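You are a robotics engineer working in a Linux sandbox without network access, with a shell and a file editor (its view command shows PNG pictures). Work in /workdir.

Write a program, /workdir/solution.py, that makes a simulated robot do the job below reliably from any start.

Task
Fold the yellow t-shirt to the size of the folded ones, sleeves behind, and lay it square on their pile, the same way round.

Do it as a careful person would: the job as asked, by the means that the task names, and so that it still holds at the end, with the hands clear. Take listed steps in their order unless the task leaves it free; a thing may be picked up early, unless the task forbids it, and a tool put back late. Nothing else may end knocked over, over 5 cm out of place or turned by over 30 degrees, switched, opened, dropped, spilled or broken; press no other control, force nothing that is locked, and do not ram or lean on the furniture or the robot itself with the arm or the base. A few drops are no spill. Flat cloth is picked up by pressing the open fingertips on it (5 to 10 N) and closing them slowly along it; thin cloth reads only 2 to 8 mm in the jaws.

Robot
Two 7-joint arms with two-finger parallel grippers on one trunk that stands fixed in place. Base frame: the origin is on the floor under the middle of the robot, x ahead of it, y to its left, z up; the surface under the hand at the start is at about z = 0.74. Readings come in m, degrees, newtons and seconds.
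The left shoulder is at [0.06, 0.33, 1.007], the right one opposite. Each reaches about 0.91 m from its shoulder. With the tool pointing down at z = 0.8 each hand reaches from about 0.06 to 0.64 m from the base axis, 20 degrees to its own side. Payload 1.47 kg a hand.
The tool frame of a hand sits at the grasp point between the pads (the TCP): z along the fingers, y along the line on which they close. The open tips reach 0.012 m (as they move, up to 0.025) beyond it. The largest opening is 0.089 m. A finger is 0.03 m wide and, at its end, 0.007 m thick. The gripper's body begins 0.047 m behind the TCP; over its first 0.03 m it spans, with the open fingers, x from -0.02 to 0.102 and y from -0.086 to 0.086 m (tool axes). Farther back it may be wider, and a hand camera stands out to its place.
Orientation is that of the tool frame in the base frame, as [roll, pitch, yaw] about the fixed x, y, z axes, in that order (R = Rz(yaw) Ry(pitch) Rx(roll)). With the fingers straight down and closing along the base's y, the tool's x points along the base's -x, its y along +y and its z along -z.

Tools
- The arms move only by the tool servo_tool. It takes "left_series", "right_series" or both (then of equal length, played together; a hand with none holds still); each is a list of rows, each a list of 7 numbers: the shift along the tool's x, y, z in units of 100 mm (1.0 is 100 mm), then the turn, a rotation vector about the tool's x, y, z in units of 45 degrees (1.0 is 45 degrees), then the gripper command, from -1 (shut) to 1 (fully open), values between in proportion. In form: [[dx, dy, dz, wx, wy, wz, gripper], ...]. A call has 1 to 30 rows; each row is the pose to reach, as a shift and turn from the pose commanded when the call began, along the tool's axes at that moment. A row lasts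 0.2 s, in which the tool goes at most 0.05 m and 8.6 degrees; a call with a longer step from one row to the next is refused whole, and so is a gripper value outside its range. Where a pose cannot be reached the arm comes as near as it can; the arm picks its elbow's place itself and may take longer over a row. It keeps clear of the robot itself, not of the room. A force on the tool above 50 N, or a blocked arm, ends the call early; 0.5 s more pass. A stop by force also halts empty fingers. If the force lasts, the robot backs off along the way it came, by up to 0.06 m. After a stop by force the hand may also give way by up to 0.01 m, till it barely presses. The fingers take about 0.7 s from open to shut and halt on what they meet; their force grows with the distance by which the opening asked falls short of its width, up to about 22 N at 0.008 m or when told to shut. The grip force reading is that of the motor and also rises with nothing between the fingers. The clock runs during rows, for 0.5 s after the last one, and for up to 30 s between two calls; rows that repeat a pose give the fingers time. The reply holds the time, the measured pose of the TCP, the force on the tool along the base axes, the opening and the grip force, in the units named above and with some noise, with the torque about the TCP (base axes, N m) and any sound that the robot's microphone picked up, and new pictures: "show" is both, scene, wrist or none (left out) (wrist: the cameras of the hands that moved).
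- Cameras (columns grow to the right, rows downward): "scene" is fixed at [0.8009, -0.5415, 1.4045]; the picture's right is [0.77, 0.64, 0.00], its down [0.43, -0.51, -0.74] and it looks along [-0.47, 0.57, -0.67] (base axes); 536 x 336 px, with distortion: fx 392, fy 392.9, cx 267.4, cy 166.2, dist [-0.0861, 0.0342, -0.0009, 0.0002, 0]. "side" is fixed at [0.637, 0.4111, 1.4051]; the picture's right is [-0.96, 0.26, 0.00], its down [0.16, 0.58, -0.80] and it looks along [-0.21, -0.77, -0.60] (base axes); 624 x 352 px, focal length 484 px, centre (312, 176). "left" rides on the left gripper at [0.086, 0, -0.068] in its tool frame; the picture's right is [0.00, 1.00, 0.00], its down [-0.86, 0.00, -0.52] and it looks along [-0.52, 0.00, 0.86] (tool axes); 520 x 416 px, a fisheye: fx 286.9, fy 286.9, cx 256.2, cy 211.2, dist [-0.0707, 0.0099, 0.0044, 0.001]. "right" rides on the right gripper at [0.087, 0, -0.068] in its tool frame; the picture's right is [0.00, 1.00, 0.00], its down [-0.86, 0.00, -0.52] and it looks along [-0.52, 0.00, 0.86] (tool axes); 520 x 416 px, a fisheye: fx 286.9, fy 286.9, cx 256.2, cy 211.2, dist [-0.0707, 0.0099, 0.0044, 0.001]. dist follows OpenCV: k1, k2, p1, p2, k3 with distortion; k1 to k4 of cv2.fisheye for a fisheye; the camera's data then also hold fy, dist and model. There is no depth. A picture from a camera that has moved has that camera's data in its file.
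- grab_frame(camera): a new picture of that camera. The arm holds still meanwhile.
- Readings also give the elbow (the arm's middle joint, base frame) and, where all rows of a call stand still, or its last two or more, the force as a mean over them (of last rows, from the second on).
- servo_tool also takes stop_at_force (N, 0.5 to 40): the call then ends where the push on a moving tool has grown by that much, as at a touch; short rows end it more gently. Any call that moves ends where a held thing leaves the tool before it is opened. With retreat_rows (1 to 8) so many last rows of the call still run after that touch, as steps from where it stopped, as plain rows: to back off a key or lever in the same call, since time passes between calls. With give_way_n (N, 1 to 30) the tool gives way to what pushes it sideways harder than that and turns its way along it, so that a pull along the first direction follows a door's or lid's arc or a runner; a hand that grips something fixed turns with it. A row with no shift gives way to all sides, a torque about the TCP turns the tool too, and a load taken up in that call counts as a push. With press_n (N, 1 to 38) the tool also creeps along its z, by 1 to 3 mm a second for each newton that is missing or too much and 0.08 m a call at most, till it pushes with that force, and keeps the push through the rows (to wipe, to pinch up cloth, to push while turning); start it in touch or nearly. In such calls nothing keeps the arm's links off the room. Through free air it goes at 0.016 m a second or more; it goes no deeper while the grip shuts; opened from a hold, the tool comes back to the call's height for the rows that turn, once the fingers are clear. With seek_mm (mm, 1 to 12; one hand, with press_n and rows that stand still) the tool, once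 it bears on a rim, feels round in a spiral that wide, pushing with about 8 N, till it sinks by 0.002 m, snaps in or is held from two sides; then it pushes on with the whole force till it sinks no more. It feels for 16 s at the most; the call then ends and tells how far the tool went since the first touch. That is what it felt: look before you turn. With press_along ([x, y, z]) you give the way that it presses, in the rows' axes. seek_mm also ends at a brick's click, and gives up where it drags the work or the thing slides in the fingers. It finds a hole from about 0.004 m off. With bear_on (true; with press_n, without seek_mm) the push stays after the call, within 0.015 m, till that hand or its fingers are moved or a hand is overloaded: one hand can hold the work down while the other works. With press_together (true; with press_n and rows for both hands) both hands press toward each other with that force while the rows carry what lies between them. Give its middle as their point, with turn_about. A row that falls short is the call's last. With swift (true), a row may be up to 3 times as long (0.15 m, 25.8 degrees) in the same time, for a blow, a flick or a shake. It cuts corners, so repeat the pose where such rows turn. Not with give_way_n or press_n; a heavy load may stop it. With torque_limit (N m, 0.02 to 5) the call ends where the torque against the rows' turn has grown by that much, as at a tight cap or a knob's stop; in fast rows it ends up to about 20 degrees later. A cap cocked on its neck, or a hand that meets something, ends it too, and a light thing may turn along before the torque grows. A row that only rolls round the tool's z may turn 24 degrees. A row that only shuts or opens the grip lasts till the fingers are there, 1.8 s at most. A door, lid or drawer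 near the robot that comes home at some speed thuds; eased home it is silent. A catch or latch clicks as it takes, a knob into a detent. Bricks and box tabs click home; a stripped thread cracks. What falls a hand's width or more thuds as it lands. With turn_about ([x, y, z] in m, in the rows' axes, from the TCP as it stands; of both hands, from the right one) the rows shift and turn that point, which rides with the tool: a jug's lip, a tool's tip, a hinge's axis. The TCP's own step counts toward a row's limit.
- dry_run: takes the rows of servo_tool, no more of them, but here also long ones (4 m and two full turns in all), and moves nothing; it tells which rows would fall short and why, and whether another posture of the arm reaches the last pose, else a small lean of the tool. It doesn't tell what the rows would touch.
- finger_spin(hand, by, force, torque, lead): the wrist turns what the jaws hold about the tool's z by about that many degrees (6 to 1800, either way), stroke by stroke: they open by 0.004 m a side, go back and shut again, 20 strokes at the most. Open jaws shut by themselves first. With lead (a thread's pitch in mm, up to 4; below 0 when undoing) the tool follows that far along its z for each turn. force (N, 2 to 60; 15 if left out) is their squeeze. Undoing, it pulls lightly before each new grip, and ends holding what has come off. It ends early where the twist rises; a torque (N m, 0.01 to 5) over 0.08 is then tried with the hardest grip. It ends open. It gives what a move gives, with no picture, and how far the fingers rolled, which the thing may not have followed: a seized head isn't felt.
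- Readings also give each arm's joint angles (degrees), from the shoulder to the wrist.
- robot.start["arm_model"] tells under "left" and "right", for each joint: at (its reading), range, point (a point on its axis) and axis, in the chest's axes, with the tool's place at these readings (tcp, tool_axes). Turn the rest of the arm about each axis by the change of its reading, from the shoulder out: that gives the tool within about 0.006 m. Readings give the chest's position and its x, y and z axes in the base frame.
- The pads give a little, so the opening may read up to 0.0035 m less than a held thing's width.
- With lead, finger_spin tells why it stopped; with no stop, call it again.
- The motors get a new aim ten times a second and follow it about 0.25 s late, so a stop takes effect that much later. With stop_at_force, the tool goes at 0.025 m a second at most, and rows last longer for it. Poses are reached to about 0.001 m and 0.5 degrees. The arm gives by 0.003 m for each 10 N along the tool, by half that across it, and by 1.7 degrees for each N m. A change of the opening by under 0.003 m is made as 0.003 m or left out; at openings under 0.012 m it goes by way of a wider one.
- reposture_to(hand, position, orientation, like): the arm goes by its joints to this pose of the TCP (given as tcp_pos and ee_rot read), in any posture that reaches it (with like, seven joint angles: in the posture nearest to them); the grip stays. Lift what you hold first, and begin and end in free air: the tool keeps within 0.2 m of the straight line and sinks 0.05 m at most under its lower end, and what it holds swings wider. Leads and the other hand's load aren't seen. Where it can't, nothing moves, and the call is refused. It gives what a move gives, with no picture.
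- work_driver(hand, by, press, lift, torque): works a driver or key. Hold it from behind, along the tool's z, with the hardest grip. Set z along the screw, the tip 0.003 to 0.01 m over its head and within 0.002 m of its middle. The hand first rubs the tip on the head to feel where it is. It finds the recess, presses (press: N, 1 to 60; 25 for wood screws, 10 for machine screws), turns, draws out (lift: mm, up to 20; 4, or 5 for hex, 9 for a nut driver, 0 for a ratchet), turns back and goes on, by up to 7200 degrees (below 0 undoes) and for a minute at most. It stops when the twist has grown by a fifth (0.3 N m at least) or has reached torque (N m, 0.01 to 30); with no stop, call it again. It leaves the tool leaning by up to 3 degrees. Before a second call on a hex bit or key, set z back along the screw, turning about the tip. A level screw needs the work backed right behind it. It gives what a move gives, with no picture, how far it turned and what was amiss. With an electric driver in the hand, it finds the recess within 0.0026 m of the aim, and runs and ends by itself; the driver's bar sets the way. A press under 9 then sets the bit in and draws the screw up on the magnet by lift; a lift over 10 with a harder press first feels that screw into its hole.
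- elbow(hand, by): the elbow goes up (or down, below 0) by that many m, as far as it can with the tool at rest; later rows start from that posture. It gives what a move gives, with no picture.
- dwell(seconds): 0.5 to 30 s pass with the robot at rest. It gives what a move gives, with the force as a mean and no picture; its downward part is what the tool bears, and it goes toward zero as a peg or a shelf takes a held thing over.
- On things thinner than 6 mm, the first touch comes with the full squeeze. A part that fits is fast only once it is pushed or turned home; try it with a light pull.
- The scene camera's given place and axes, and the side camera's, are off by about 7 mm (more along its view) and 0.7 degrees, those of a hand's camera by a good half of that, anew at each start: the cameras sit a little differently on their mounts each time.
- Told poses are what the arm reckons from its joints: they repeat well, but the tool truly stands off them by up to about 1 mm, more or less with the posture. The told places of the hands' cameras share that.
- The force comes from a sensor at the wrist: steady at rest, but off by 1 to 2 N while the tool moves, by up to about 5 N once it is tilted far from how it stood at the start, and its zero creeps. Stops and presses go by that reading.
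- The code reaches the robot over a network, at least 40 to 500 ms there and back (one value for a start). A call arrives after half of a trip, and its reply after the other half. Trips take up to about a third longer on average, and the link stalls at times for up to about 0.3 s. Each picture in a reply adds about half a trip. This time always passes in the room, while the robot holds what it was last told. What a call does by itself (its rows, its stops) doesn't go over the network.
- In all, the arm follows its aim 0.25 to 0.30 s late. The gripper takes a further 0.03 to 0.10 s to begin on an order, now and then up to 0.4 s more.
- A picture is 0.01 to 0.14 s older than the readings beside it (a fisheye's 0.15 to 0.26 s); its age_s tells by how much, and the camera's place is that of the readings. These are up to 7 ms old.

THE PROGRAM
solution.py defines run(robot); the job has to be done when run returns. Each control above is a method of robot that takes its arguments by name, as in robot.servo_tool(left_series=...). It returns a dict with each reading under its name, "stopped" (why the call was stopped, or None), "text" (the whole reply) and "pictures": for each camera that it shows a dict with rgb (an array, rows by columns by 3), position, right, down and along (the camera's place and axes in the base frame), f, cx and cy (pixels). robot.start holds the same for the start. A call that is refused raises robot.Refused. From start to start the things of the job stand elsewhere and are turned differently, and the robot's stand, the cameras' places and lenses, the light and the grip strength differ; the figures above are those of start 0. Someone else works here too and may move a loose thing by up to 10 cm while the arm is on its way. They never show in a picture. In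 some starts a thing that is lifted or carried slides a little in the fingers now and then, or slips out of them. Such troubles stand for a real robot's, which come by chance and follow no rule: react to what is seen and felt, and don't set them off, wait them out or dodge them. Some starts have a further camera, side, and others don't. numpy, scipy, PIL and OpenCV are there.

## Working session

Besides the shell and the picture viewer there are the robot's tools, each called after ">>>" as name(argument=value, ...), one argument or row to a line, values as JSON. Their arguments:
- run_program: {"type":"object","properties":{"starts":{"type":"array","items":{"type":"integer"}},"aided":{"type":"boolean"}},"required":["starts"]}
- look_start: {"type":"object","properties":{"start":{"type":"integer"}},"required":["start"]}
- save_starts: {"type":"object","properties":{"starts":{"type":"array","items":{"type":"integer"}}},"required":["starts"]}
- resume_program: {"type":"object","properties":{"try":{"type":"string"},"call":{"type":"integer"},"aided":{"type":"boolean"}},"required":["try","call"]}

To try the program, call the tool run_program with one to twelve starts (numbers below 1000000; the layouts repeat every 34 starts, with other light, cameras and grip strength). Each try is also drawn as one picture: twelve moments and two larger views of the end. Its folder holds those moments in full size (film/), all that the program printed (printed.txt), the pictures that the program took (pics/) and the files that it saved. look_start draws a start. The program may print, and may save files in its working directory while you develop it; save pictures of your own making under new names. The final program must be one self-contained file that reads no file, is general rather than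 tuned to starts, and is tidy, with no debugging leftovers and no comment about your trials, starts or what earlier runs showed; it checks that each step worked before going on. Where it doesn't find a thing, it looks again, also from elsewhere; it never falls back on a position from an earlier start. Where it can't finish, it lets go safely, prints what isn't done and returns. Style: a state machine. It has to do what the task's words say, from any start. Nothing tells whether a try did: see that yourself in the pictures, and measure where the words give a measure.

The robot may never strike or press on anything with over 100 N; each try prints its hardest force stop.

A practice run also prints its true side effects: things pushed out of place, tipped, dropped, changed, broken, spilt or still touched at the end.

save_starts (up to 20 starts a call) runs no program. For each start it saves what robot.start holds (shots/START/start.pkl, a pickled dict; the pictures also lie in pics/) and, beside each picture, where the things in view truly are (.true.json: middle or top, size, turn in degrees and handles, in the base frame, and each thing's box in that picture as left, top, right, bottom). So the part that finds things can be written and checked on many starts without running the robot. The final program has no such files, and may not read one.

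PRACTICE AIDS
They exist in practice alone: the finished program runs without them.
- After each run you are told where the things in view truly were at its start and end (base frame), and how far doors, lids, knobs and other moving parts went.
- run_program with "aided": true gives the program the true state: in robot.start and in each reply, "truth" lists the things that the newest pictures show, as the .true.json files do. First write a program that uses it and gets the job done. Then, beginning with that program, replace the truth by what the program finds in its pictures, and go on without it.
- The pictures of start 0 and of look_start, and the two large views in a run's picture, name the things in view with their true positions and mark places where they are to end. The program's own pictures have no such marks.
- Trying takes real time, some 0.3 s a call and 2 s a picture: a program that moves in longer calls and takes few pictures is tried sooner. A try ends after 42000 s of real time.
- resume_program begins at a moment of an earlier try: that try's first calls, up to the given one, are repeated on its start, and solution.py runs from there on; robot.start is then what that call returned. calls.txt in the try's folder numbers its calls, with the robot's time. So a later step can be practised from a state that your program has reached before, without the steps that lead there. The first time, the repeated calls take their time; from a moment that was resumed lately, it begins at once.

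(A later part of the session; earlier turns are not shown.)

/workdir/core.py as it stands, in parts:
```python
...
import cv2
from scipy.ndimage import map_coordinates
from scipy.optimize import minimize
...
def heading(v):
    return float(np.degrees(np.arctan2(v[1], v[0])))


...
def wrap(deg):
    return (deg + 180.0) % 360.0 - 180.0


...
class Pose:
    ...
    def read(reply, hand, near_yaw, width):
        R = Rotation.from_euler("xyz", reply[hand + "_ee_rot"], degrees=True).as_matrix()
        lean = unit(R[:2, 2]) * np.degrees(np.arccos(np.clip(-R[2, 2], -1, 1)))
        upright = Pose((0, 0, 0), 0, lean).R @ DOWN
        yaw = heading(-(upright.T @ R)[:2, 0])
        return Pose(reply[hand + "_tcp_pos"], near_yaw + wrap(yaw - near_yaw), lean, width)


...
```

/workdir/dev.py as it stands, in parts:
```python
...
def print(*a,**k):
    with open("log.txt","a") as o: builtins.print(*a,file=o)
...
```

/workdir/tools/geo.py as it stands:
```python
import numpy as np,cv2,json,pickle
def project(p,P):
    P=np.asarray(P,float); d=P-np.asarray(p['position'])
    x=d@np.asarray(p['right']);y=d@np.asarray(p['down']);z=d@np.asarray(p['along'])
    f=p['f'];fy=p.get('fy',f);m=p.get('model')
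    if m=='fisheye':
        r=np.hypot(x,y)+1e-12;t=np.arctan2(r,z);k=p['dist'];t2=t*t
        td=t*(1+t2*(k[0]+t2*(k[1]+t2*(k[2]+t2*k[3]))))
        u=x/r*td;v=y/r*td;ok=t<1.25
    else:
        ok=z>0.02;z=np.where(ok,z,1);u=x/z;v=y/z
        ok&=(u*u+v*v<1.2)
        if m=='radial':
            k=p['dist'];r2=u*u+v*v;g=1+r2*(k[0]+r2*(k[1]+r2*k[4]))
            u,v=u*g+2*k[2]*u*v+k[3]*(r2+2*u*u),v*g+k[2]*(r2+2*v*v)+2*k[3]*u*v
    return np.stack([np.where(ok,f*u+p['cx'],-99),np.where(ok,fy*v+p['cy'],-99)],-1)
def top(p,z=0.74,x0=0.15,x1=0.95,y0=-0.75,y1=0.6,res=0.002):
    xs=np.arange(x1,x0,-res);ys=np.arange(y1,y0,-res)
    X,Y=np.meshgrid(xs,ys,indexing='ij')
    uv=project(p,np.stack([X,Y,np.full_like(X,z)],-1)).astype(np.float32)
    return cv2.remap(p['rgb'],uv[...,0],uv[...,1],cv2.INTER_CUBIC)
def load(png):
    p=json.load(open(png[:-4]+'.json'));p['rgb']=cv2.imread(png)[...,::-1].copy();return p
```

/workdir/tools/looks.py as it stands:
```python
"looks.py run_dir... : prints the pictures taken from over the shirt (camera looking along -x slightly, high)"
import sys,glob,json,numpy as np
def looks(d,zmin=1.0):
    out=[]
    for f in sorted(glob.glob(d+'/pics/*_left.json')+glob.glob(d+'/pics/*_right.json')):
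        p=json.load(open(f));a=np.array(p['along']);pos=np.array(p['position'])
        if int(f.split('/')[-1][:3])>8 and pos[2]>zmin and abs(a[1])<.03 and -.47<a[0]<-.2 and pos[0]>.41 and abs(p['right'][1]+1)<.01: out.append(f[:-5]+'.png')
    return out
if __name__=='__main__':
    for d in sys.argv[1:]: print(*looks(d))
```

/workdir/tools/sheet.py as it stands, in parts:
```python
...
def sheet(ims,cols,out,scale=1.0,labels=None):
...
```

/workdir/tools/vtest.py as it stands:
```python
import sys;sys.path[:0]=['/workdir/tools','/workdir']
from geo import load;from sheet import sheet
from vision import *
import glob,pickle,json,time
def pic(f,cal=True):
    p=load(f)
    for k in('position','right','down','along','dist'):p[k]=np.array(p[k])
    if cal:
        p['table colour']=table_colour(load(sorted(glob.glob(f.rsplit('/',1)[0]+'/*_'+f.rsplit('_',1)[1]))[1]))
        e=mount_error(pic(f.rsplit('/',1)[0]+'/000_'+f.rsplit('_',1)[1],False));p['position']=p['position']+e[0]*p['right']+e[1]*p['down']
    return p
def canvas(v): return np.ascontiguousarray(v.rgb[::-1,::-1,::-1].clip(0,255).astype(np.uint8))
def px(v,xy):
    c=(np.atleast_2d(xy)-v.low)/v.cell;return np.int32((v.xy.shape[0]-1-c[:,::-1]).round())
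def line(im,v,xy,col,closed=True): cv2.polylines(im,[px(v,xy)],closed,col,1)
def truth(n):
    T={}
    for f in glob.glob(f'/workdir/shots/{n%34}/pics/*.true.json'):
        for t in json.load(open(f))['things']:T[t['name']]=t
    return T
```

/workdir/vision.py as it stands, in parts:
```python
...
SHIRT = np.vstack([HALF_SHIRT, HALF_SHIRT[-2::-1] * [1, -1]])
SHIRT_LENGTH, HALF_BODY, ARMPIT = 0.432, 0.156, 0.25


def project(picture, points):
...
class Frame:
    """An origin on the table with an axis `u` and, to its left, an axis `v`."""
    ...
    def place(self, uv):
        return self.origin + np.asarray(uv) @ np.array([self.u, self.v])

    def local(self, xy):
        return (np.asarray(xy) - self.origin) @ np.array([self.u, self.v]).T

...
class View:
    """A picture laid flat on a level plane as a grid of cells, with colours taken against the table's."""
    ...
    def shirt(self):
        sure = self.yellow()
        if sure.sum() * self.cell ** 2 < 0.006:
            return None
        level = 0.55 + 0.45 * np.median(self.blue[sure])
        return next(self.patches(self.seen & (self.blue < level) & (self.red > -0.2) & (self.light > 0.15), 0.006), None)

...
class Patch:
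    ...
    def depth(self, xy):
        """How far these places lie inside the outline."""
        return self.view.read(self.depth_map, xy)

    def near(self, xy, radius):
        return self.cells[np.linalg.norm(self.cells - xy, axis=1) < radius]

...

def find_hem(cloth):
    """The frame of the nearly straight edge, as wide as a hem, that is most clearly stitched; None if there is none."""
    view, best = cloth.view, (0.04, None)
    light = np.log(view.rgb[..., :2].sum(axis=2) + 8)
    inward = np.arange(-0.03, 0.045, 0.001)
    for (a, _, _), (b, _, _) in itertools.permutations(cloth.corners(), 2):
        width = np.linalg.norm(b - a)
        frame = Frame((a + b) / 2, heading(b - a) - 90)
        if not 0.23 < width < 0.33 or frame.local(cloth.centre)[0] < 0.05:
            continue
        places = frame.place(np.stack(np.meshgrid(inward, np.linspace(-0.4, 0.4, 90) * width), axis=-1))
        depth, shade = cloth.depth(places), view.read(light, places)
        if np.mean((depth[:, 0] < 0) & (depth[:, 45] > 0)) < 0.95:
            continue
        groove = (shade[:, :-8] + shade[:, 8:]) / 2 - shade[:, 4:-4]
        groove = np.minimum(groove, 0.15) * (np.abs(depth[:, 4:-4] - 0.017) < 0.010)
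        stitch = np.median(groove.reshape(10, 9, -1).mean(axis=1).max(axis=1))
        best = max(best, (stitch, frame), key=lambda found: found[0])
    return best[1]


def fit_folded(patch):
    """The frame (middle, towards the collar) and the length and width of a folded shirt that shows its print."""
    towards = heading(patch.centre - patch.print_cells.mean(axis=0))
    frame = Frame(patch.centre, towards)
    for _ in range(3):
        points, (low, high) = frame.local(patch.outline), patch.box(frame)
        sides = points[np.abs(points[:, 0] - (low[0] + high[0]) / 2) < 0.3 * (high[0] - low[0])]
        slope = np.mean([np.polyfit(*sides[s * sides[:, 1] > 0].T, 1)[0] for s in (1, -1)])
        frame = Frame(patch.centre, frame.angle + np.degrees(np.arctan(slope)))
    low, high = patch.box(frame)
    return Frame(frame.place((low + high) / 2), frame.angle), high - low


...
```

View /workdir/v/a.png

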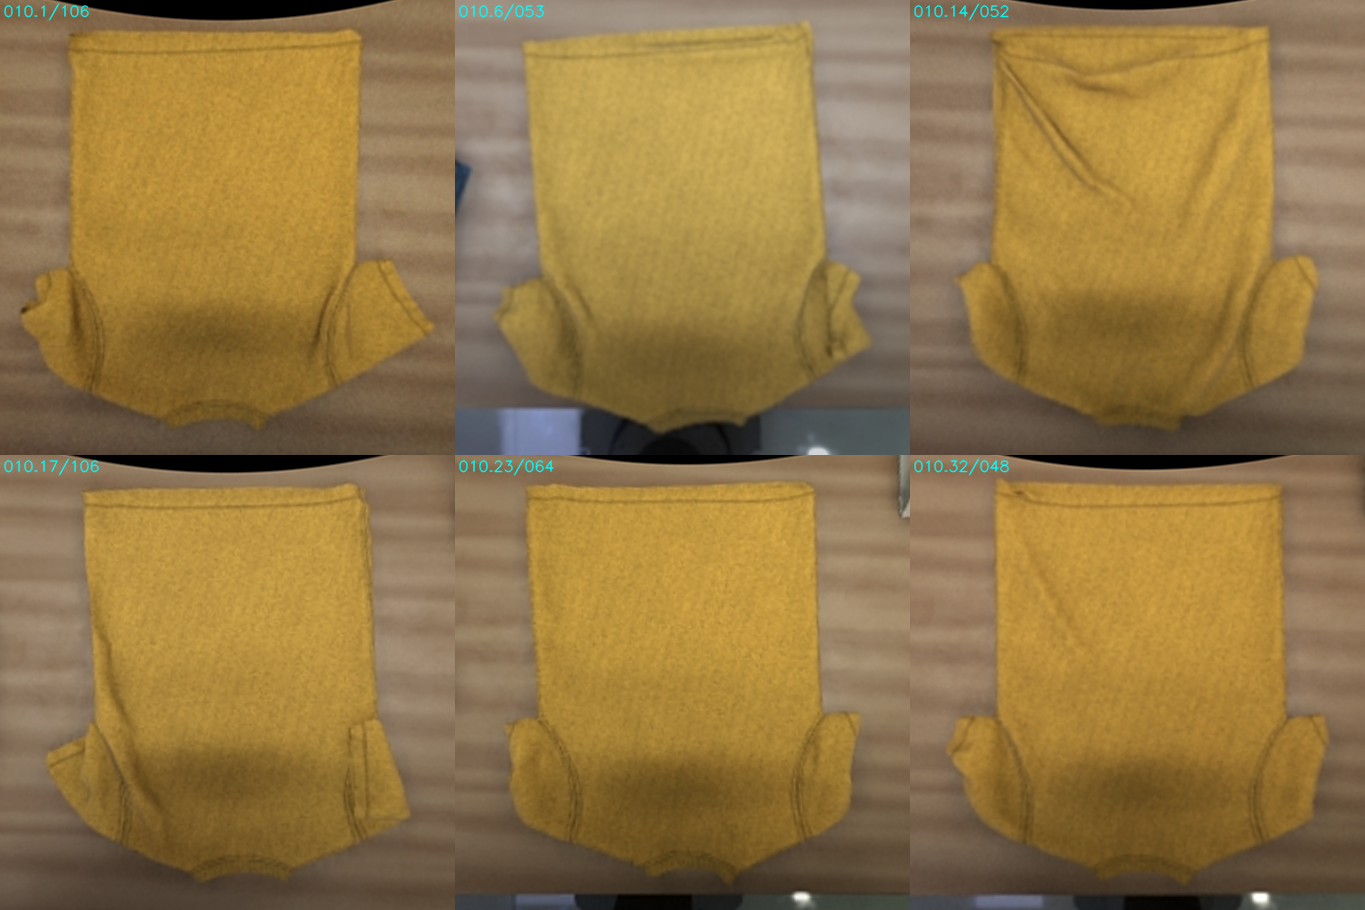

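```bash
cd /workdir && cp job.py old/job_010.py && cp vision.py old/vision_010.py && cp core.py old/core_010.py && ls runs/010_start1/pics | grep -c true; head -30 runs/010_start1/calls.txt | cut -c1-200; cat > tools/collect.py <<'E'
"collects the distinct overhead looks of runs (before any folding) into v/looks.pkl"
import sys,os;sys.path[:0]=['/workdir/tools']
from vtest import *
from looks import looks
F='/workdir/v/looks.pkl';L=pickle.load(open(F,'rb')) if os.path.exists(F) else {}
for run in sys.argv[1:]:
  for d in sorted(glob.glob(f'/workdir/runs/{run}_start*')):
    last=None
    for x in looks(d):
        p=pic(x);c=View(p,.744,p['position'][:2]-[.03,0]).shirt()
        if not c or c.cut_off or np.linalg.norm(c.centre-p['position'][:2])>.2: continue
        if last and abs(last.area-c.area)<.0012 and np.linalg.norm(last.centre-c.centre)<.004: continue
        last=c;L[f"{run}.{d.split('start')[-1]}/{x.split('/')[-1][:3]}"]=(p,c.centre,c.area)
pickle.dump(L,open(F,'wb'));print(len(L))
E
python tools/collect.py 007 008 010
```

```text
0
1 3.7 s reposture_to
2 7.7 s reposture_to
3 9.4 s servo_tool
4 11.1 s servo_tool
5 13.5 s servo_tool
6 15.3 s servo_tool
7 17.9 s servo_tool
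8 18.5 s dry_run
9 20.7 s servo_tool
10 22.5 s servo_tool
11 30.8 s servo_tool
12 34.5 s servo_tool
13 36.8 s servo_tool
14 41.6 s servo_tool
15 43.5 s servo_tool
16 46.0 s servo_tool
17 46.5 s dry_run
18 49.9 s servo_tool
19 52.5 s servo_tool
20 53.5 s servo_tool
21 55.7 s servo_tool
22 60.2 s servo_tool
23 62.2 s servo_tool
24 66.7 s servo_tool
25 68.5 s servo_tool
26 71.6 s servo_tool
27 72.2 s dry_run
28 75.3 s servo_tool
29 77.1 s servo_tool
30 85.4 s servo_tool
243
```

```bash
cd /workdir && python - <<'E'
import re
s=open('vision.py').read()
a=s.index('def find_hem(cloth):');b=s.index('def fit_folded(patch):')
new='''def stitching(cloth):
    """For each point of the outline, how clearly a line of stitches runs along inside it."""
    view, smooth = cloth.view, gaussian_filter1d(cloth.outline, 5, axis=0, mode="wrap")
    along = np.roll(smooth, -1, axis=0) - np.roll(smooth, 1, axis=0)
    inward = along[:, ::-1] * [-1, 1] / (np.linalg.norm(along, axis=1, keepdims=True) + 1e-9)
    inward *= np.sign(cloth.depth(smooth + 0.01 * inward).mean())
    places = smooth[:, None] + np.arange(0.005, 0.035, 0.001)[:, None] * inward[:, None]
    shade = view.read(np.log(view.rgb[..., :2].sum(axis=2) + 8), places)
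    groove = np.minimum(shade[:, :-8], shade[:, 8:]) - shade[:, 4:-4]
    return gaussian_filter1d(np.minimum(groove, 0.15), 3, axis=0, mode="wrap").max(axis=1)


def find_hem(cloth):
    """The longest straight, stitched stretch of the outline, as its frame (middle, into the cloth) and its length;
    no frame if there is none longer than a cuff."""
    outline, clear = cloth.outline, np.clip(stitching(cloth) / STITCH - 1, -1, 1)
    bends = cv2.approxPolyDP(np.float32(outline), 0.005, True)[:, 0]
    best = (0.06, None, 0.0)
    for i, j in itertools.permutations([np.linalg.norm(outline - bend, axis=1).argmin() for bend in bends], 2):
        stretch = np.arange(i, j if j > i else j + len(outline)) % len(outline)
        length, frame = np.linalg.norm(outline[j] - outline[i]), Frame((outline[i] + outline[j]) / 2, heading(outline[j] - outline[i]) + 90)
        if 0.13 < length < 0.335 and np.ptp(frame.local(outline[stretch])[:, 0]) < 0.01 + 0.04 * length:
            if cloth.depth(frame.place([0.03, 0])) < 0:
                frame = Frame(frame.origin, frame.angle + 180)
            best = max(best, (length * (0.2 + clear[stretch].mean()), frame, length), key=lambda found: found[0])
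    return best[1:]


'''
s=s[:a]+new+s[b:]
s=s.replace("SHIRT_LENGTH, HALF_BODY, ARMPIT = 0.432, 0.156, 0.25\n","SHIRT_LENGTH, HALF_BODY, ARMPIT = 0.432, 0.156, 0.25\nSTITCH = 0.03\n")
open('vision.py','w').write(s)
s=open('core.py').read()
s=s.replace("from scipy.ndimage import map_coordinates","from scipy.ndimage import gaussian_filter1d, map_coordinates")
open('core.py','w').write(s)
E
cat > tools/hemtest.py <<'E'
import sys;sys.path[:0]=['/workdir/tools']
from vtest import *
import re
L=pickle.load(open('/workdir/v/looks.pkl','rb'));ims=[];lab=[]
for k,(p,c,a) in L.items():
    if not re.match(sys.argv[2],k) or not float(sys.argv[3])<a<float(sys.argv[4]): continue
    cloth=View(p,.744,c,.3).shirt();v=cloth.view;im=canvas(v);st=stitching(cloth);hem,w=find_hem(cloth)
    for q,s in zip(px(v,cloth.outline),st):
        if s>STITCH: cv2.circle(im,tuple(map(int,q)),1,(255,0,0) if s>2*STITCH else (255,255,0),-1)
    if hem: cv2.polylines(im,[px(v,hem.place([[-.015,-w/2],[-.015,w/2]]))],False,(0,0,255),2)
    ims.append(im[20:-20,20:-20].copy());lab.append(f'{k} {w:.3f}')
print(len(ims));sheet(ims[int(sys.argv[5]):int(sys.argv[5])+35],7,sys.argv[1],.85,lab[int(sys.argv[5]):])
E
python tools/hemtest.py v/a.png '010.*/0[2-4]' .04 .122 0; python tools/hemtest.py v/b.png '00[78].*/0[1-3]' .04 .122 0
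```

```text
Traceback (most recent call last):
  File "/workdir/tools/hemtest.py", line 7, in <module>
    cloth=View(p,.744,c,.3).shirt();v=cloth.view;im=canvas(v);st=stitching(cloth);hem,w=find_hem(cloth)
                                                                                        ~~~~~~~~^^^^^^^
  File "/workdir/vision.py", line 227, in find_hem
    if cloth.depth(frame.place([0.03, 0])) < 0:
       ~~~~~~~~~~~^^^^^^^^^^^^^^^^^^^^^^^^
  File "/workdir/vision.py", line 149, in depth
    return self.view.read(self.depth_map, xy)
           ~~~~~~~~~~~~~~^^^^^^^^^^^^^^^^^^^^
  File "/workdir/vision.py", line 104, in read
    return map_coordinates(layer, cells, order=1, mode="nearest")
RuntimeError: input and output rank must be > 0
Traceback (most recent call last):
  File "/workdir/tools/hemtest.py", line 7, in <module>
    cloth=View(p,.744,c,.3).shirt();v=cloth.view;im=canvas(v);st=stitching(cloth);hem,w=find_hem(cloth)
                                                                                        ~~~~~~~~^^^^^^^
  File "/workdir/vision.py", line 227, in find_hem
    if cloth.depth(frame.place([0.03, 0])) < 0:
       ~~~~~~~~~~~^^^^^^^^^^^^^^^^^^^^^^^^
  File "/workdir/vision.py", line 149, in depth
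    return self.view.read(self.depth_map, xy)
           ~~~~~~~~~~~~~~^^^^^^^^^^^^^^^^^^^^
  File "/workdir/vision.py", line 104, in read
    return map_coordinates(layer, cells, order=1, mode="nearest")
RuntimeError: input and output rank must be > 0
```

View /workdir/v/a.png

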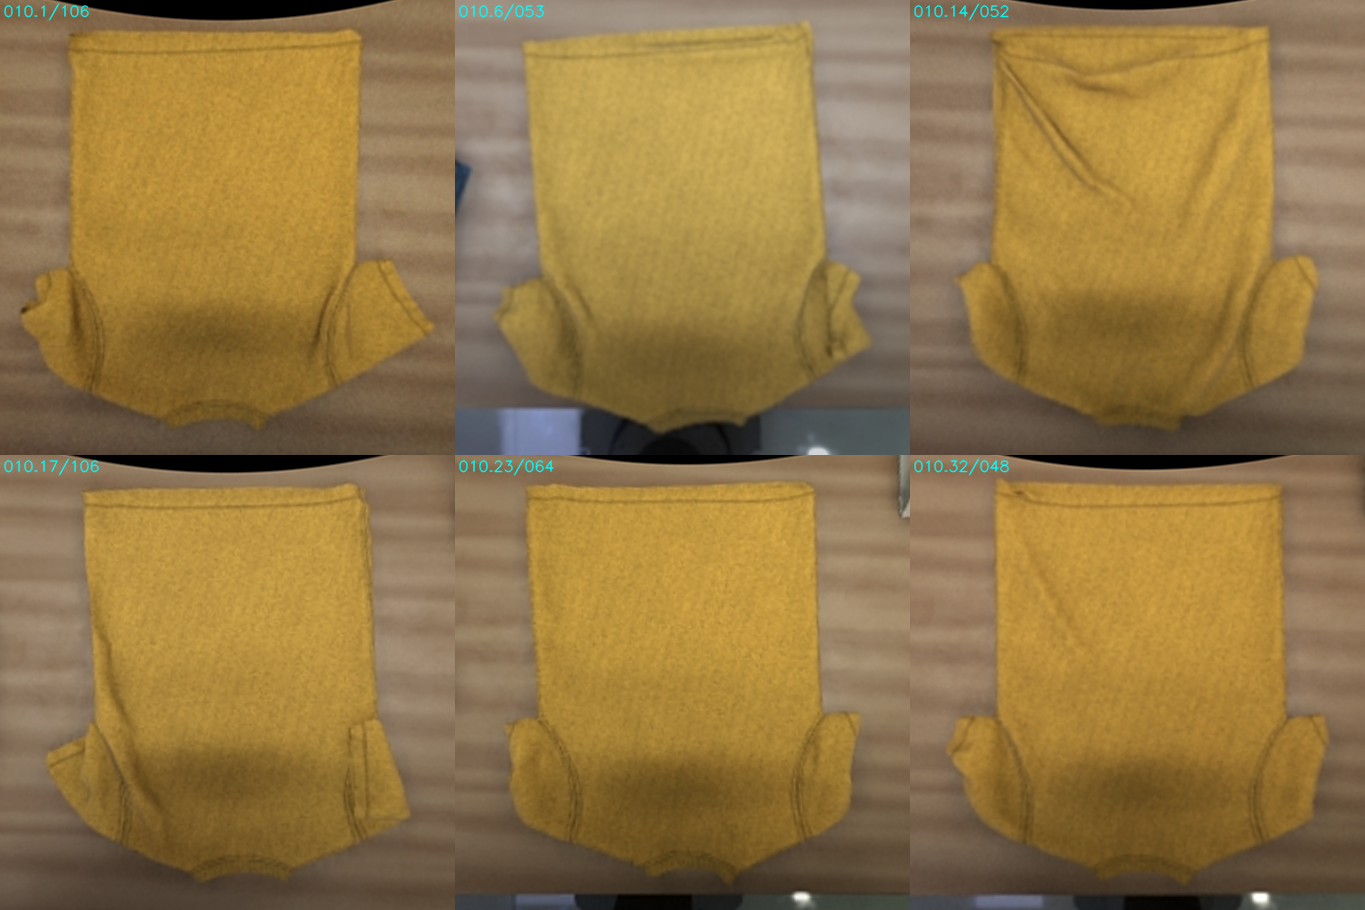

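```bash
cd /workdir && sed -i 's/if cloth.depth(frame.place(\[0.03, 0\])) < 0:/if cloth.depth(frame.place([[0.025, 0]]))[0] < 0:/' vision.py && python tools/hemtest.py v/a.png '010.*/0[2-4]' .04 .122 0 && python tools/hemtest.py v/b.png '00[78].*/0[1-3]' .04 .122 0
```

```text
27
28
```

View /workdir/v/a.png

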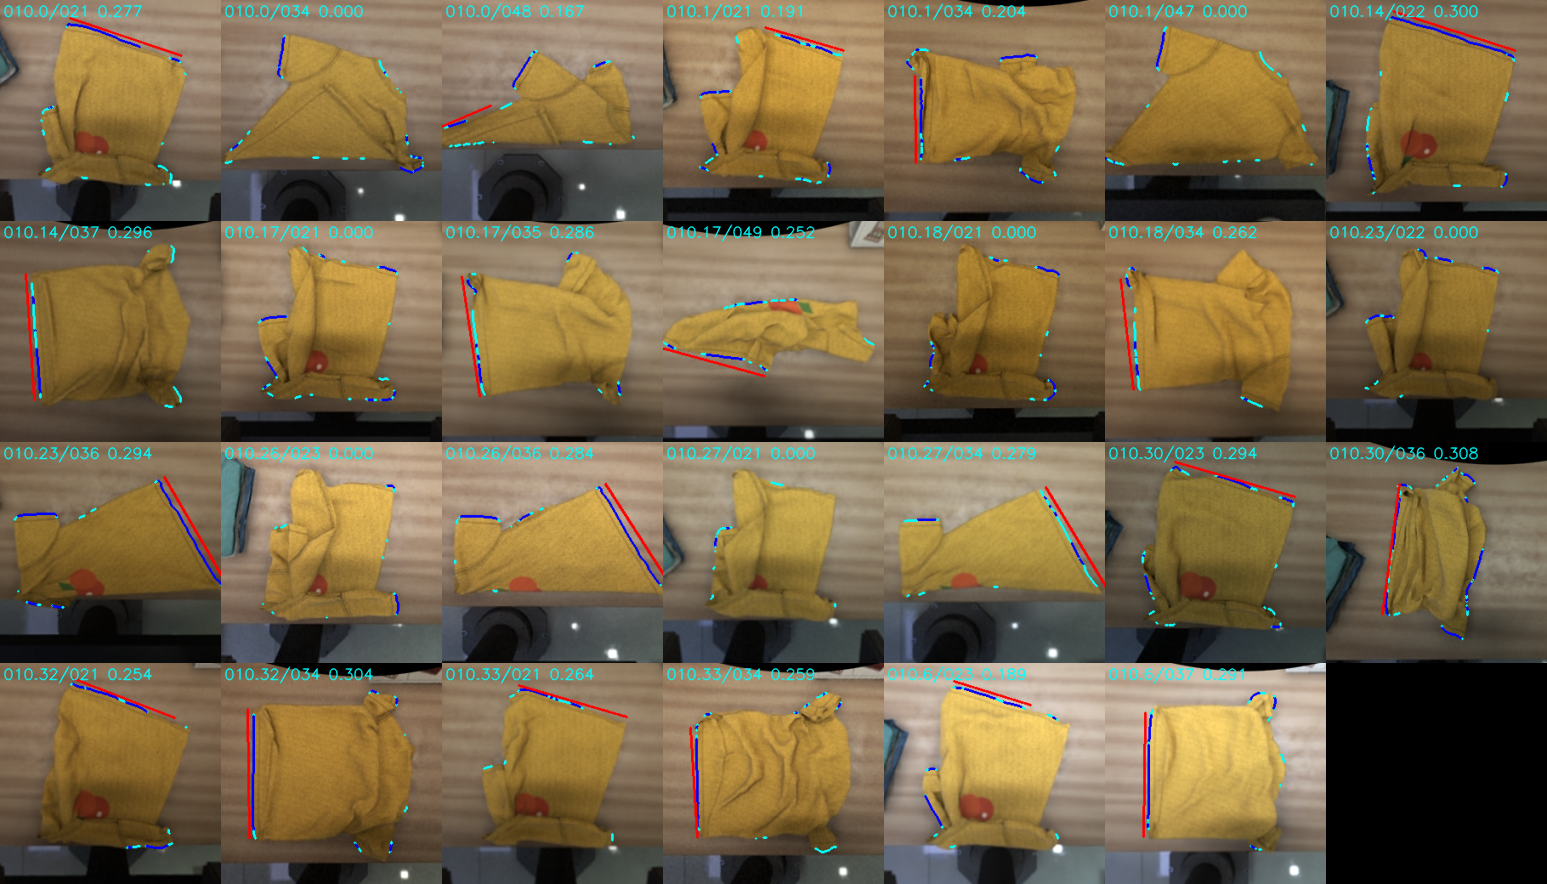

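```bash
cd /workdir && cat > tools/collect.py <<'E'
"collects the distinct overhead looks of runs, with the truth, into v/looks.pkl"
import sys,os,re;sys.path[:0]=['/workdir/tools']
from vtest import *
from looks import looks
F='/workdir/v/looks.pkl';L=pickle.load(open(F,'rb')) if os.path.exists(F) else {}
for run in sys.argv[1:]:
  for d in sorted(glob.glob(f'/workdir/runs/{run}_start*')):
    last=None;T={}
    if os.path.exists(d+'/truth.jsonl'): T={t['call']:t for t in map(json.loads,open(d+'/truth.jsonl'))}
    tcp=[(int(re.match(r'#(\d+)',l)[1]),np.array(eval(m))) for l in open(d+'/log.txt') if l[0]=='#' for m in re.findall(r' [lr](\([^)]*\)) w',l)]
    call=0
    for x in looks(d):
        p=pic(x);c=View(p,.744,p['position'][:2]-[.03,0]).shirt();q=pic(x,False)
        sn,cs=np.sin(np.radians(31.2)),np.cos(np.radians(31.2))
        X=-cs*q['down']-sn*q['along'];Z=-sn*q['down']+cs*q['along'];t=q['position']-.086*X+.068*Z
        hit=[n for n,v in tcp if np.linalg.norm(v-t)<.004 and n>call and n in T]
        if hit: call=hit[0]
        if not c or c.cut_off or np.linalg.norm(c.centre-p['position'][:2])>.2: continue
        if last and abs(last.area-c.area)<.0012 and np.linalg.norm(last.centre-c.centre)<.004: continue
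        last=c;L[f"{run}.{d.split('start')[-1]}/{x.split('/')[-1][:3]}"]=(p,c.centre,c.area,T[call] if hit else None)
pickle.dump(L,open(F,'wb'));print(len(L),sum(v[3] is not None for v in L.values()))
E
rm v/looks.pkl; python tools/collect.py 007 008 010
cat > tools/hemstat.py <<'E'
import sys;sys.path[:0]=['/workdir/tools']
from vtest import *
L=pickle.load(open('/workdir/v/looks.pkl','rb'))
def st(cloth,start,ch,w,sm):
    view, smooth = cloth.view, gaussian_filter1d(cloth.outline, 5, axis=0, mode="wrap")
    along = np.roll(smooth, -1, axis=0) - np.roll(smooth, 1, axis=0)
    inward = along[:, ::-1] * [-1, 1] / (np.linalg.norm(along, axis=1, keepdims=True) + 1e-9)
    inward *= np.sign(cloth.depth(smooth + 0.01 * inward).mean())
    places = smooth[:, None] + np.arange(start, 0.033, 0.001)[:, None] * inward[:, None]
    shade = view.read(np.log(view.rgb@np.array(ch) + 8), places)
    shade=gaussian_filter1d(shade,sm,axis=0,mode='wrap')
    g=np.minimum(shade[:, :-2*w], shade[:, 2*w:]) - shade[:, w:-w]
    return np.minimum(g,.08).max(axis=1)
data=[]
for k,(p,c,a,t) in L.items():
    if not t or not .07<a<.125 or int(k[-3:])>50: continue
    cloth=View(p,.744,c,.3).shirt();A,B=np.array(t['own_corners'])[:2,:2];f=Frame((A+B)/2,heading(B-A)+90);W=np.linalg.norm(A-B)
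    o=cloth.outline;uv=f.local(o);hem=(np.abs(uv[:,0])<.025)&(np.abs(uv[:,1])<W/2-.03)
    if hem.sum()<60: continue
    n=len(o);straight=np.array([np.ptp(Frame(o[i],heading(o[(i+32)%n]-o[i-32])+90).local(o[np.arange(i-32,i+32)%n])[:,0])<.012 for i in range(n)])
    data.append((k,cloth,hem,straight&(np.abs(uv[:,0])>.04)))
print(len(data))
for start in(.0,.002,.004,.006):
  for ch in((1,1,0),(1,1,1),(0,1,0),(1,1,2)):
    for w,sm in((3,3),(4,3),(5,3)):
        H=[];O=[]
        for k,cloth,hem,oth in data:
            s=st(cloth,start,ch,w,sm);H.append(s[hem].mean());O.append(s[oth].mean())
        H,O=np.array(H),np.array(O);print(start,ch,w,sm,'hem',np.percentile(H,[0,10,50]).round(3),'other',np.percentile(O,[50,90,100]).round(3),'ratio',np.percentile(H/O,[0,10]).round(2))
E
python tools/hemstat.py
```

```text
243 234
55
0.0 (1, 1, 0) 3 3 hem [0.014 0.027 0.048] other [0.013 0.019 0.031] ratio [1.09 2.13]
0.0 (1, 1, 0) 4 3 hem [0.018 0.031 0.059] other [0.017 0.024 0.035] ratio [1.13 1.86]
0.0 (1, 1, 0) 5 3 hem [0.021 0.033 0.059] other [0.019 0.026 0.035] ratio [1.22 1.68]
0.0 (1, 1, 1) 3 3 hem [0.018 0.037 0.054] other [0.015 0.021 0.033] ratio [1.06 2.26]
0.0 (1, 1, 1) 4 3 hem [0.021 0.04  0.067] other [0.02  0.026 0.037] ratio [1.04 2.02]
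0.0 (1, 1, 1) 5 3 hem [0.024 0.038 0.065] other [0.022 0.03  0.037] ratio [1.17 1.7 ]
0.0 (0, 1, 0) 3 3 hem [0.015 0.03  0.05 ] other [0.014 0.019 0.031] ratio [1.01 2.25]
0.0 (0, 1, 0) 4 3 hem [0.019 0.034 0.062] other [0.019 0.024 0.034] ratio [1.01 1.9 ]
0.0 (0, 1, 0) 5 3 hem [0.022 0.036 0.06 ] other [0.02  0.027 0.035] ratio [1.15 1.68]
0.0 (1, 1, 2) 3 3 hem [0.02  0.041 0.061] other [0.017 0.023 0.034] ratio [1.07 2.4 ]
0.0 (1, 1, 2) 4 3 hem [0.025 0.049 0.073] other [0.022 0.028 0.038] ratio [1.06 2.03]
0.0 (1, 1, 2) 5 3 hem [0.028 0.047 0.072] other [0.025 0.033 0.04 ] ratio [1.13 1.67]
0.002 (1, 1, 0) 3 3 hem [0.014 0.027 0.048] other [0.013 0.019 0.031] ratio [1.09 2.13]
0.002 (1, 1, 0) 4 3 hem [0.018 0.031 0.058] other [0.017 0.024 0.035] ratio [1.13 1.86]
0.002 (1, 1, 0) 5 3 hem [0.021 0.033 0.059] other [0.019 0.026 0.035] ratio [1.19 1.65]
0.002 (1, 1, 1) 3 3 hem [0.017 0.037 0.054] other [0.015 0.021 0.033] ratio [1.06 2.28]
0.002 (1, 1, 1) 4 3 hem [0.021 0.038 0.066] other [0.02  0.026 0.036] ratio [1.04 1.89]
0.002 (1, 1, 1) 5 3 hem [0.024 0.037 0.064] other [0.022 0.029 0.037] ratio [1.09 1.63]
0.002 (0, 1, 0) 3 3 hem [0.015 0.03  0.05 ] other [0.014 0.019 0.031] ratio [1.01 2.21]
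0.002 (0, 1, 0) 4 3 hem [0.019 0.033 0.06 ] other [0.019 0.024 0.034] ratio [1.01 1.86]
0.002 (0, 1, 0) 5 3 hem [0.022 0.036 0.06 ] other [0.02  0.027 0.035] ratio [1.12 1.65]
0.002 (1, 1, 2) 3 3 hem [0.02  0.04  0.061] other [0.017 0.023 0.034] ratio [1.07 2.38]
0.002 (1, 1, 2) 4 3 hem [0.024 0.043 0.071] other [0.022 0.028 0.037] ratio [1.04 1.99]
0.002 (1, 1, 2) 5 3 hem [0.026 0.039 0.069] other [0.025 0.033 0.038] ratio [1.04 1.58]
0.004 (1, 1, 0) 3 3 hem [0.013 0.026 0.048] other [0.013 0.019 0.03 ] ratio [1.02 1.97]
0.004 (1, 1, 0) 4 3 hem [0.017 0.031 0.056] other [0.017 0.024 0.033] ratio [1.06 1.82]
0.004 (1, 1, 0) 5 3 hem [0.019 0.032 0.057] other [0.019 0.026 0.035] ratio [1.11 1.6 ]
0.004 (1, 1, 1) 3 3 hem [0.015 0.032 0.054] other [0.015 0.021 0.032] ratio [0.91 2.04]
0.004 (1, 1, 1) 4 3 hem [0.019 0.034 0.06 ] other [0.02  0.025 0.035] ratio [0.93 1.72]
0.004 (1, 1, 1) 5 3 hem [0.021 0.036 0.06 ] other [0.021 0.029 0.037] ratio [1.05 1.51]
0.004 (0, 1, 0) 3 3 hem [0.014 0.028 0.05 ] other [0.014 0.019 0.031] ratio [0.92 2.  ]
0.004 (0, 1, 0) 4 3 hem [0.017 0.032 0.057] other [0.018 0.024 0.034] ratio [0.94 1.81]
0.004 (0, 1, 0) 5 3 hem [0.02  0.033 0.058] other [0.02  0.027 0.035] ratio [1.03 1.6 ]
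0.004 (1, 1, 2) 3 3 hem [0.017 0.035 0.06 ] other [0.017 0.022 0.033] ratio [0.87 2.01]
0.004 (1, 1, 2) 4 3 hem [0.02  0.036 0.066] other [0.022 0.028 0.036] ratio [0.88 1.66]
0.004 (1, 1, 2) 5 3 hem [0.024 0.038 0.062] other [0.024 0.032 0.038] ratio [1.01 1.47]
0.006 (1, 1, 0) 3 3 hem [0.013 0.023 0.045] other [0.013 0.02  0.031] ratio [0.97 1.8 ]
0.006 (1, 1, 0) 4 3 hem [0.015 0.029 0.053] other [0.018 0.024 0.035] ratio [0.93 1.73]
0.006 (1, 1, 0) 5 3 hem [0.016 0.03  0.052] other [0.019 0.028 0.037] ratio [0.95 1.35]
0.006 (1, 1, 1) 3 3 hem [0.016 0.027 0.054] other [0.015 0.021 0.032] ratio [0.96 1.76]
0.006 (1, 1, 1) 4 3 hem [0.017 0.032 0.056] other [0.02  0.026 0.037] ratio [0.87 1.72]
0.006 (1, 1, 1) 5 3 hem [0.019 0.032 0.054] other [0.022 0.03  0.039] ratio [0.92 1.28]
0.006 (0, 1, 0) 3 3 hem [0.014 0.024 0.048] other [0.014 0.02  0.032] ratio [0.9 1.8]
0.006 (0, 1, 0) 4 3 hem [0.015 0.03  0.054] other [0.019 0.025 0.036] ratio [0.84 1.73]
0.006 (0, 1, 0) 5 3 hem [0.017 0.031 0.053] other [0.021 0.028 0.037] ratio [0.89 1.35]
0.006 (1, 1, 2) 3 3 hem [0.018 0.029 0.056] other [0.017 0.022 0.033] ratio [0.96 1.74]
0.006 (1, 1, 2) 4 3 hem [0.018 0.034 0.058] other [0.022 0.028 0.038] ratio [0.84 1.66]
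0.006 (1, 1, 2) 5 3 hem [0.021 0.034 0.055] other [0.024 0.032 0.04 ] ratio [0.91 1.23]
```

```bash
cd /workdir && python - <<'E'
s=open('vision.py').read()
a=s.index('def stitching(cloth):');b=s.index('def fit_folded(patch):')
new='''def stitching(cloth):
    """For each point of the outline, how clearly a line of stitches runs along inside it; plain cloth gives about 1."""
    view, smooth = cloth.view, gaussian_filter1d(cloth.outline, 5, axis=0, mode="wrap")
    along = np.roll(smooth, -1, axis=0) - np.roll(smooth, 1, axis=0)
    inward = along[:, ::-1] * [-1, 1] / (np.linalg.norm(along, axis=1, keepdims=True) + 1e-9)
    inward *= np.sign(cloth.depth(smooth + 0.01 * inward).mean())
    places = smooth[:, None] + np.arange(0, 0.06, 0.001)[:, None] * inward[:, None]
    shade = gaussian_filter1d(view.read(np.log(view.rgb @ [1, 1, 2] + 8), places), 3, axis=0, mode="wrap")
    groove = np.minimum(shade[:, :-6], shade[:, 6:]) - shade[:, 3:-3]
    return groove[:, :27].max(axis=1) / max(np.percentile(groove[:, 27:].max(axis=1), 40), 0.004)


def find_hem(cloth):
    """The longest straight, stitched stretch of the outline, as its frame (middle, into the cloth) and its length;
    no frame if there is none longer than a cuff."""
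    outline, stitched = cloth.outline, np.clip(stitching(cloth) / 2 - 0.7, 0, 1)
    bends = cv2.approxPolyDP(np.float32(outline), 0.005, True)[:, 0]
    best = (0.0, None, 0.0)
    for i, j in itertools.permutations([np.linalg.norm(outline - bend, axis=1).argmin() for bend in bends], 2):
        stretch = np.arange(i, j if j > i else j + len(outline)) % len(outline)
        length, frame = np.linalg.norm(outline[j] - outline[i]), Frame((outline[i] + outline[j]) / 2, heading(outline[j] - outline[i]) + 90)
        if 0.125 < length < 0.335 and stitched[stretch].mean() > 0.35 and np.ptp(frame.local(outline[stretch])[:, 0]) < 0.012 + 0.03 * length:
            if cloth.depth(frame.place([[0.025, 0]]))[0] < 0:
                frame = Frame(frame.origin, frame.angle + 180)
            best = max(best, (length * (0.1 + stitched[stretch].mean()), frame, length), key=lambda found: found[0])
    return best[1:]


'''
s=s[:a]+new+s[b:]
s=s.replace("STITCH = 0.03\n","")
open('vision.py','w').write(s)
s=open('tools/hemtest.py').read()
s=s.replace("(p,c,a) in","(p,c,a,t) in").replace("s>STITCH","s>2").replace("s>2*STITCH","s>3.4")
open('tools/hemtest.py','w').write(s)
E
cat > tools/hemeval.py <<'E'
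import sys;sys.path[:0]=['/workdir/tools']
from vtest import *
L=pickle.load(open('/workdir/v/looks.pkl','rb'));out=[]
for k,(p,c,a,t) in L.items():
    if not t: continue
    cloth=View(p,.744,c,.3).shirt();A,B=np.array(t['own_corners'])[:2,:2];f=Frame((A+B)/2,heading(B-A)+90);W=np.linalg.norm(A-B)
    if W<.16 and a>.036: continue
    uv=f.local(cloth.outline);vis=((np.abs(uv[:,0])<.025)&(np.abs(uv[:,1])<W/2)).sum()*.002
    hem,w=find_hem(cloth)
    ok=hem and abs(wrap(2*(hem.angle-f.angle)))<50 and abs(f.local(hem.origin)[0])<.04
    if hem and not ok: out.append(f'WRONG {k} a{a:.3f} W{W:.2f} w{w:.2f}')
    elif not hem and vis>.14 and a>.036: out.append(f'miss {k} a{a:.3f} W{W:.2f} vis{vis:.2f}')
    elif hem and a<.125 and int(k[-3:])<50: print(f'{k}:{W:.3f}/{w:.3f}',end=' ')
print();print(*out,sep='\n')
E
python tools/hemeval.py
```

```text
007.1/021:0.263/0.272 007.1/048:0.273/0.301 007.14/021:0.279/0.293 007.17/021:0.277/0.272 007.17/038:0.285/0.283 007.23/022:0.280/0.288 007.31/021:0.295/0.294 007.31/030:0.291/0.295 007.31/039:0.295/0.299 007.31/048:0.298/0.302 007.33/022:0.287/0.290 007.33/049:0.318/0.315 008.0/021:0.259/0.199 008.0/034:0.286/0.146 008.0/048:0.303/0.303 008.1/021:0.253/0.260 008.1/047:0.293/0.294 008.14/021:0.283/0.293 008.14/043:0.179/0.244 008.17/021:0.243/0.192 008.17/034:0.289/0.299 008.17/048:0.306/0.312 008.20/034:0.268/0.282 008.20/047:0.321/0.300 008.23/021:0.267/0.261 008.26/021:0.202/0.175 008.26/034:0.290/0.296 008.27/021:0.211/0.151 008.27/034:0.280/0.288 008.30/022:0.239/0.264 008.31/021:0.262/0.276 008.33/021:0.279/0.265 008.33/043:0.228/0.250 008.6/021:0.269/0.282 008.6/034:0.274/0.294 010.0/021:0.279/0.277 010.0/048:0.266/0.236 010.1/021:0.225/0.252 010.1/034:0.237/0.204 010.14/022:0.295/0.300 010.14/037:0.294/0.311 010.17/021:0.252/0.210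 010.17/035:0.278/0.286 010.17/049:0.253/0.252 010.18/021:0.222/0.232 010.18/034:0.259/0.285 010.23/022:0.195/0.162 010.23/036:0.289/0.294 010.26/036:0.288/0.294 010.27/021:0.231/0.238 010.27/034:0.278/0.279 010.30/023:0.282/0.242 010.30/036:0.282/0.308 010.32/021:0.294/0.295 010.32/034:0.295/0.304 010.33/021:0.271/0.264 010.33/034:0.277/0.283 010.6/023:0.278/0.287 010.6/037:0.292/0.308 
WRONG 007.14/009 a0.035 W0.07 w0.13
WRONG 007.20/021 a0.082 W0.25 w0.18
WRONG 007.23/048 a0.045 W0.18 w0.14
WRONG 007.23/061 a0.098 W0.28 w0.16
WRONG 008.14/009 a0.035 W0.07 w0.13
WRONG 008.6/009 a0.035 W0.07 w0.13
WRONG 010.0/009 a0.034 W0.07 w0.14
miss 010.0/034 a0.085 W0.29 vis0.18
WRONG 010.1/047 a0.102 W0.26 w0.24
WRONG 010.23/009 a0.034 W0.07 w0.13
miss 010.26/023 a0.086 W0.20 vis0.23
WRONG 010.30/111 a0.060 W0.19 w0.22
WRONG 010.33/009 a0.034 W0.07 w0.13
WRONG 010.33/104 a0.108 W0.29 w0.32
WRONG 010.6/009 a0.035 W0.07 w0.13
WRONG 010.6/126 a0.044 W0.16 w0.14
```

```bash
cd /workdir && python - <<'E'
s=open('vision.py').read()
s=s.replace("if 0.125 < length < 0.335","if 0.15 < length < 0.335")
b=s.index('def fit_folded(patch):')
new='''def find_sleeves(cloth, hem, held):
    """The corners that jut out farthest to the right and to the left of the upper body, seen from the hem;
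    places that were last held count for less. None if there are no two such corners."""
    corners = [corner for corner in cloth.corners() if hem.local(corner[0])[0] > 0.11]

    def jut(side, tip):
        return side * hem.local(tip)[1] - 0.04 * any(np.linalg.norm(tip - place) < 0.05 for place in held)

    sleeves = [max(corners, key=lambda corner: jut(side, corner[0])) for side in (-1, 1) if corners]
    return sleeves if sleeves and hem.v @ (sleeves[1][0] - sleeves[0][0]) > 0.22 else None


'''
s=s[:b]+new+s[b:]
open('vision.py','w').write(s)
s=open('tools/hemtest.py').read()
s=s.replace("    ims.append(","""    near=cloth.outline[cloth.outline[:,0]<cloth.outline[:,0].min()+.05];held=[near[near[:,1].argmax()],near[near[:,1].argmin()]]
    for q in (hem and find_sleeves(cloth,hem,held)) or []: cv2.circle(im,tuple(map(int,px(v,q[0])[0])),6,(255,0,255),2)
    if t:
        for q in px(v,np.array(t['own_corners'])[2:,:2]): cv2.drawMarker(im,tuple(map(int,q)),(255,255,255),0,7,1)
    ims.append(""")
open('tools/hemtest.py','w').write(s)
E
python tools/hemtest.py v/a.png '.*/02[0-3]|010.1/0(34|47)|010.33/104|007.23/061|010.1[78]/03' .04 .122 0
```

```text
37
```

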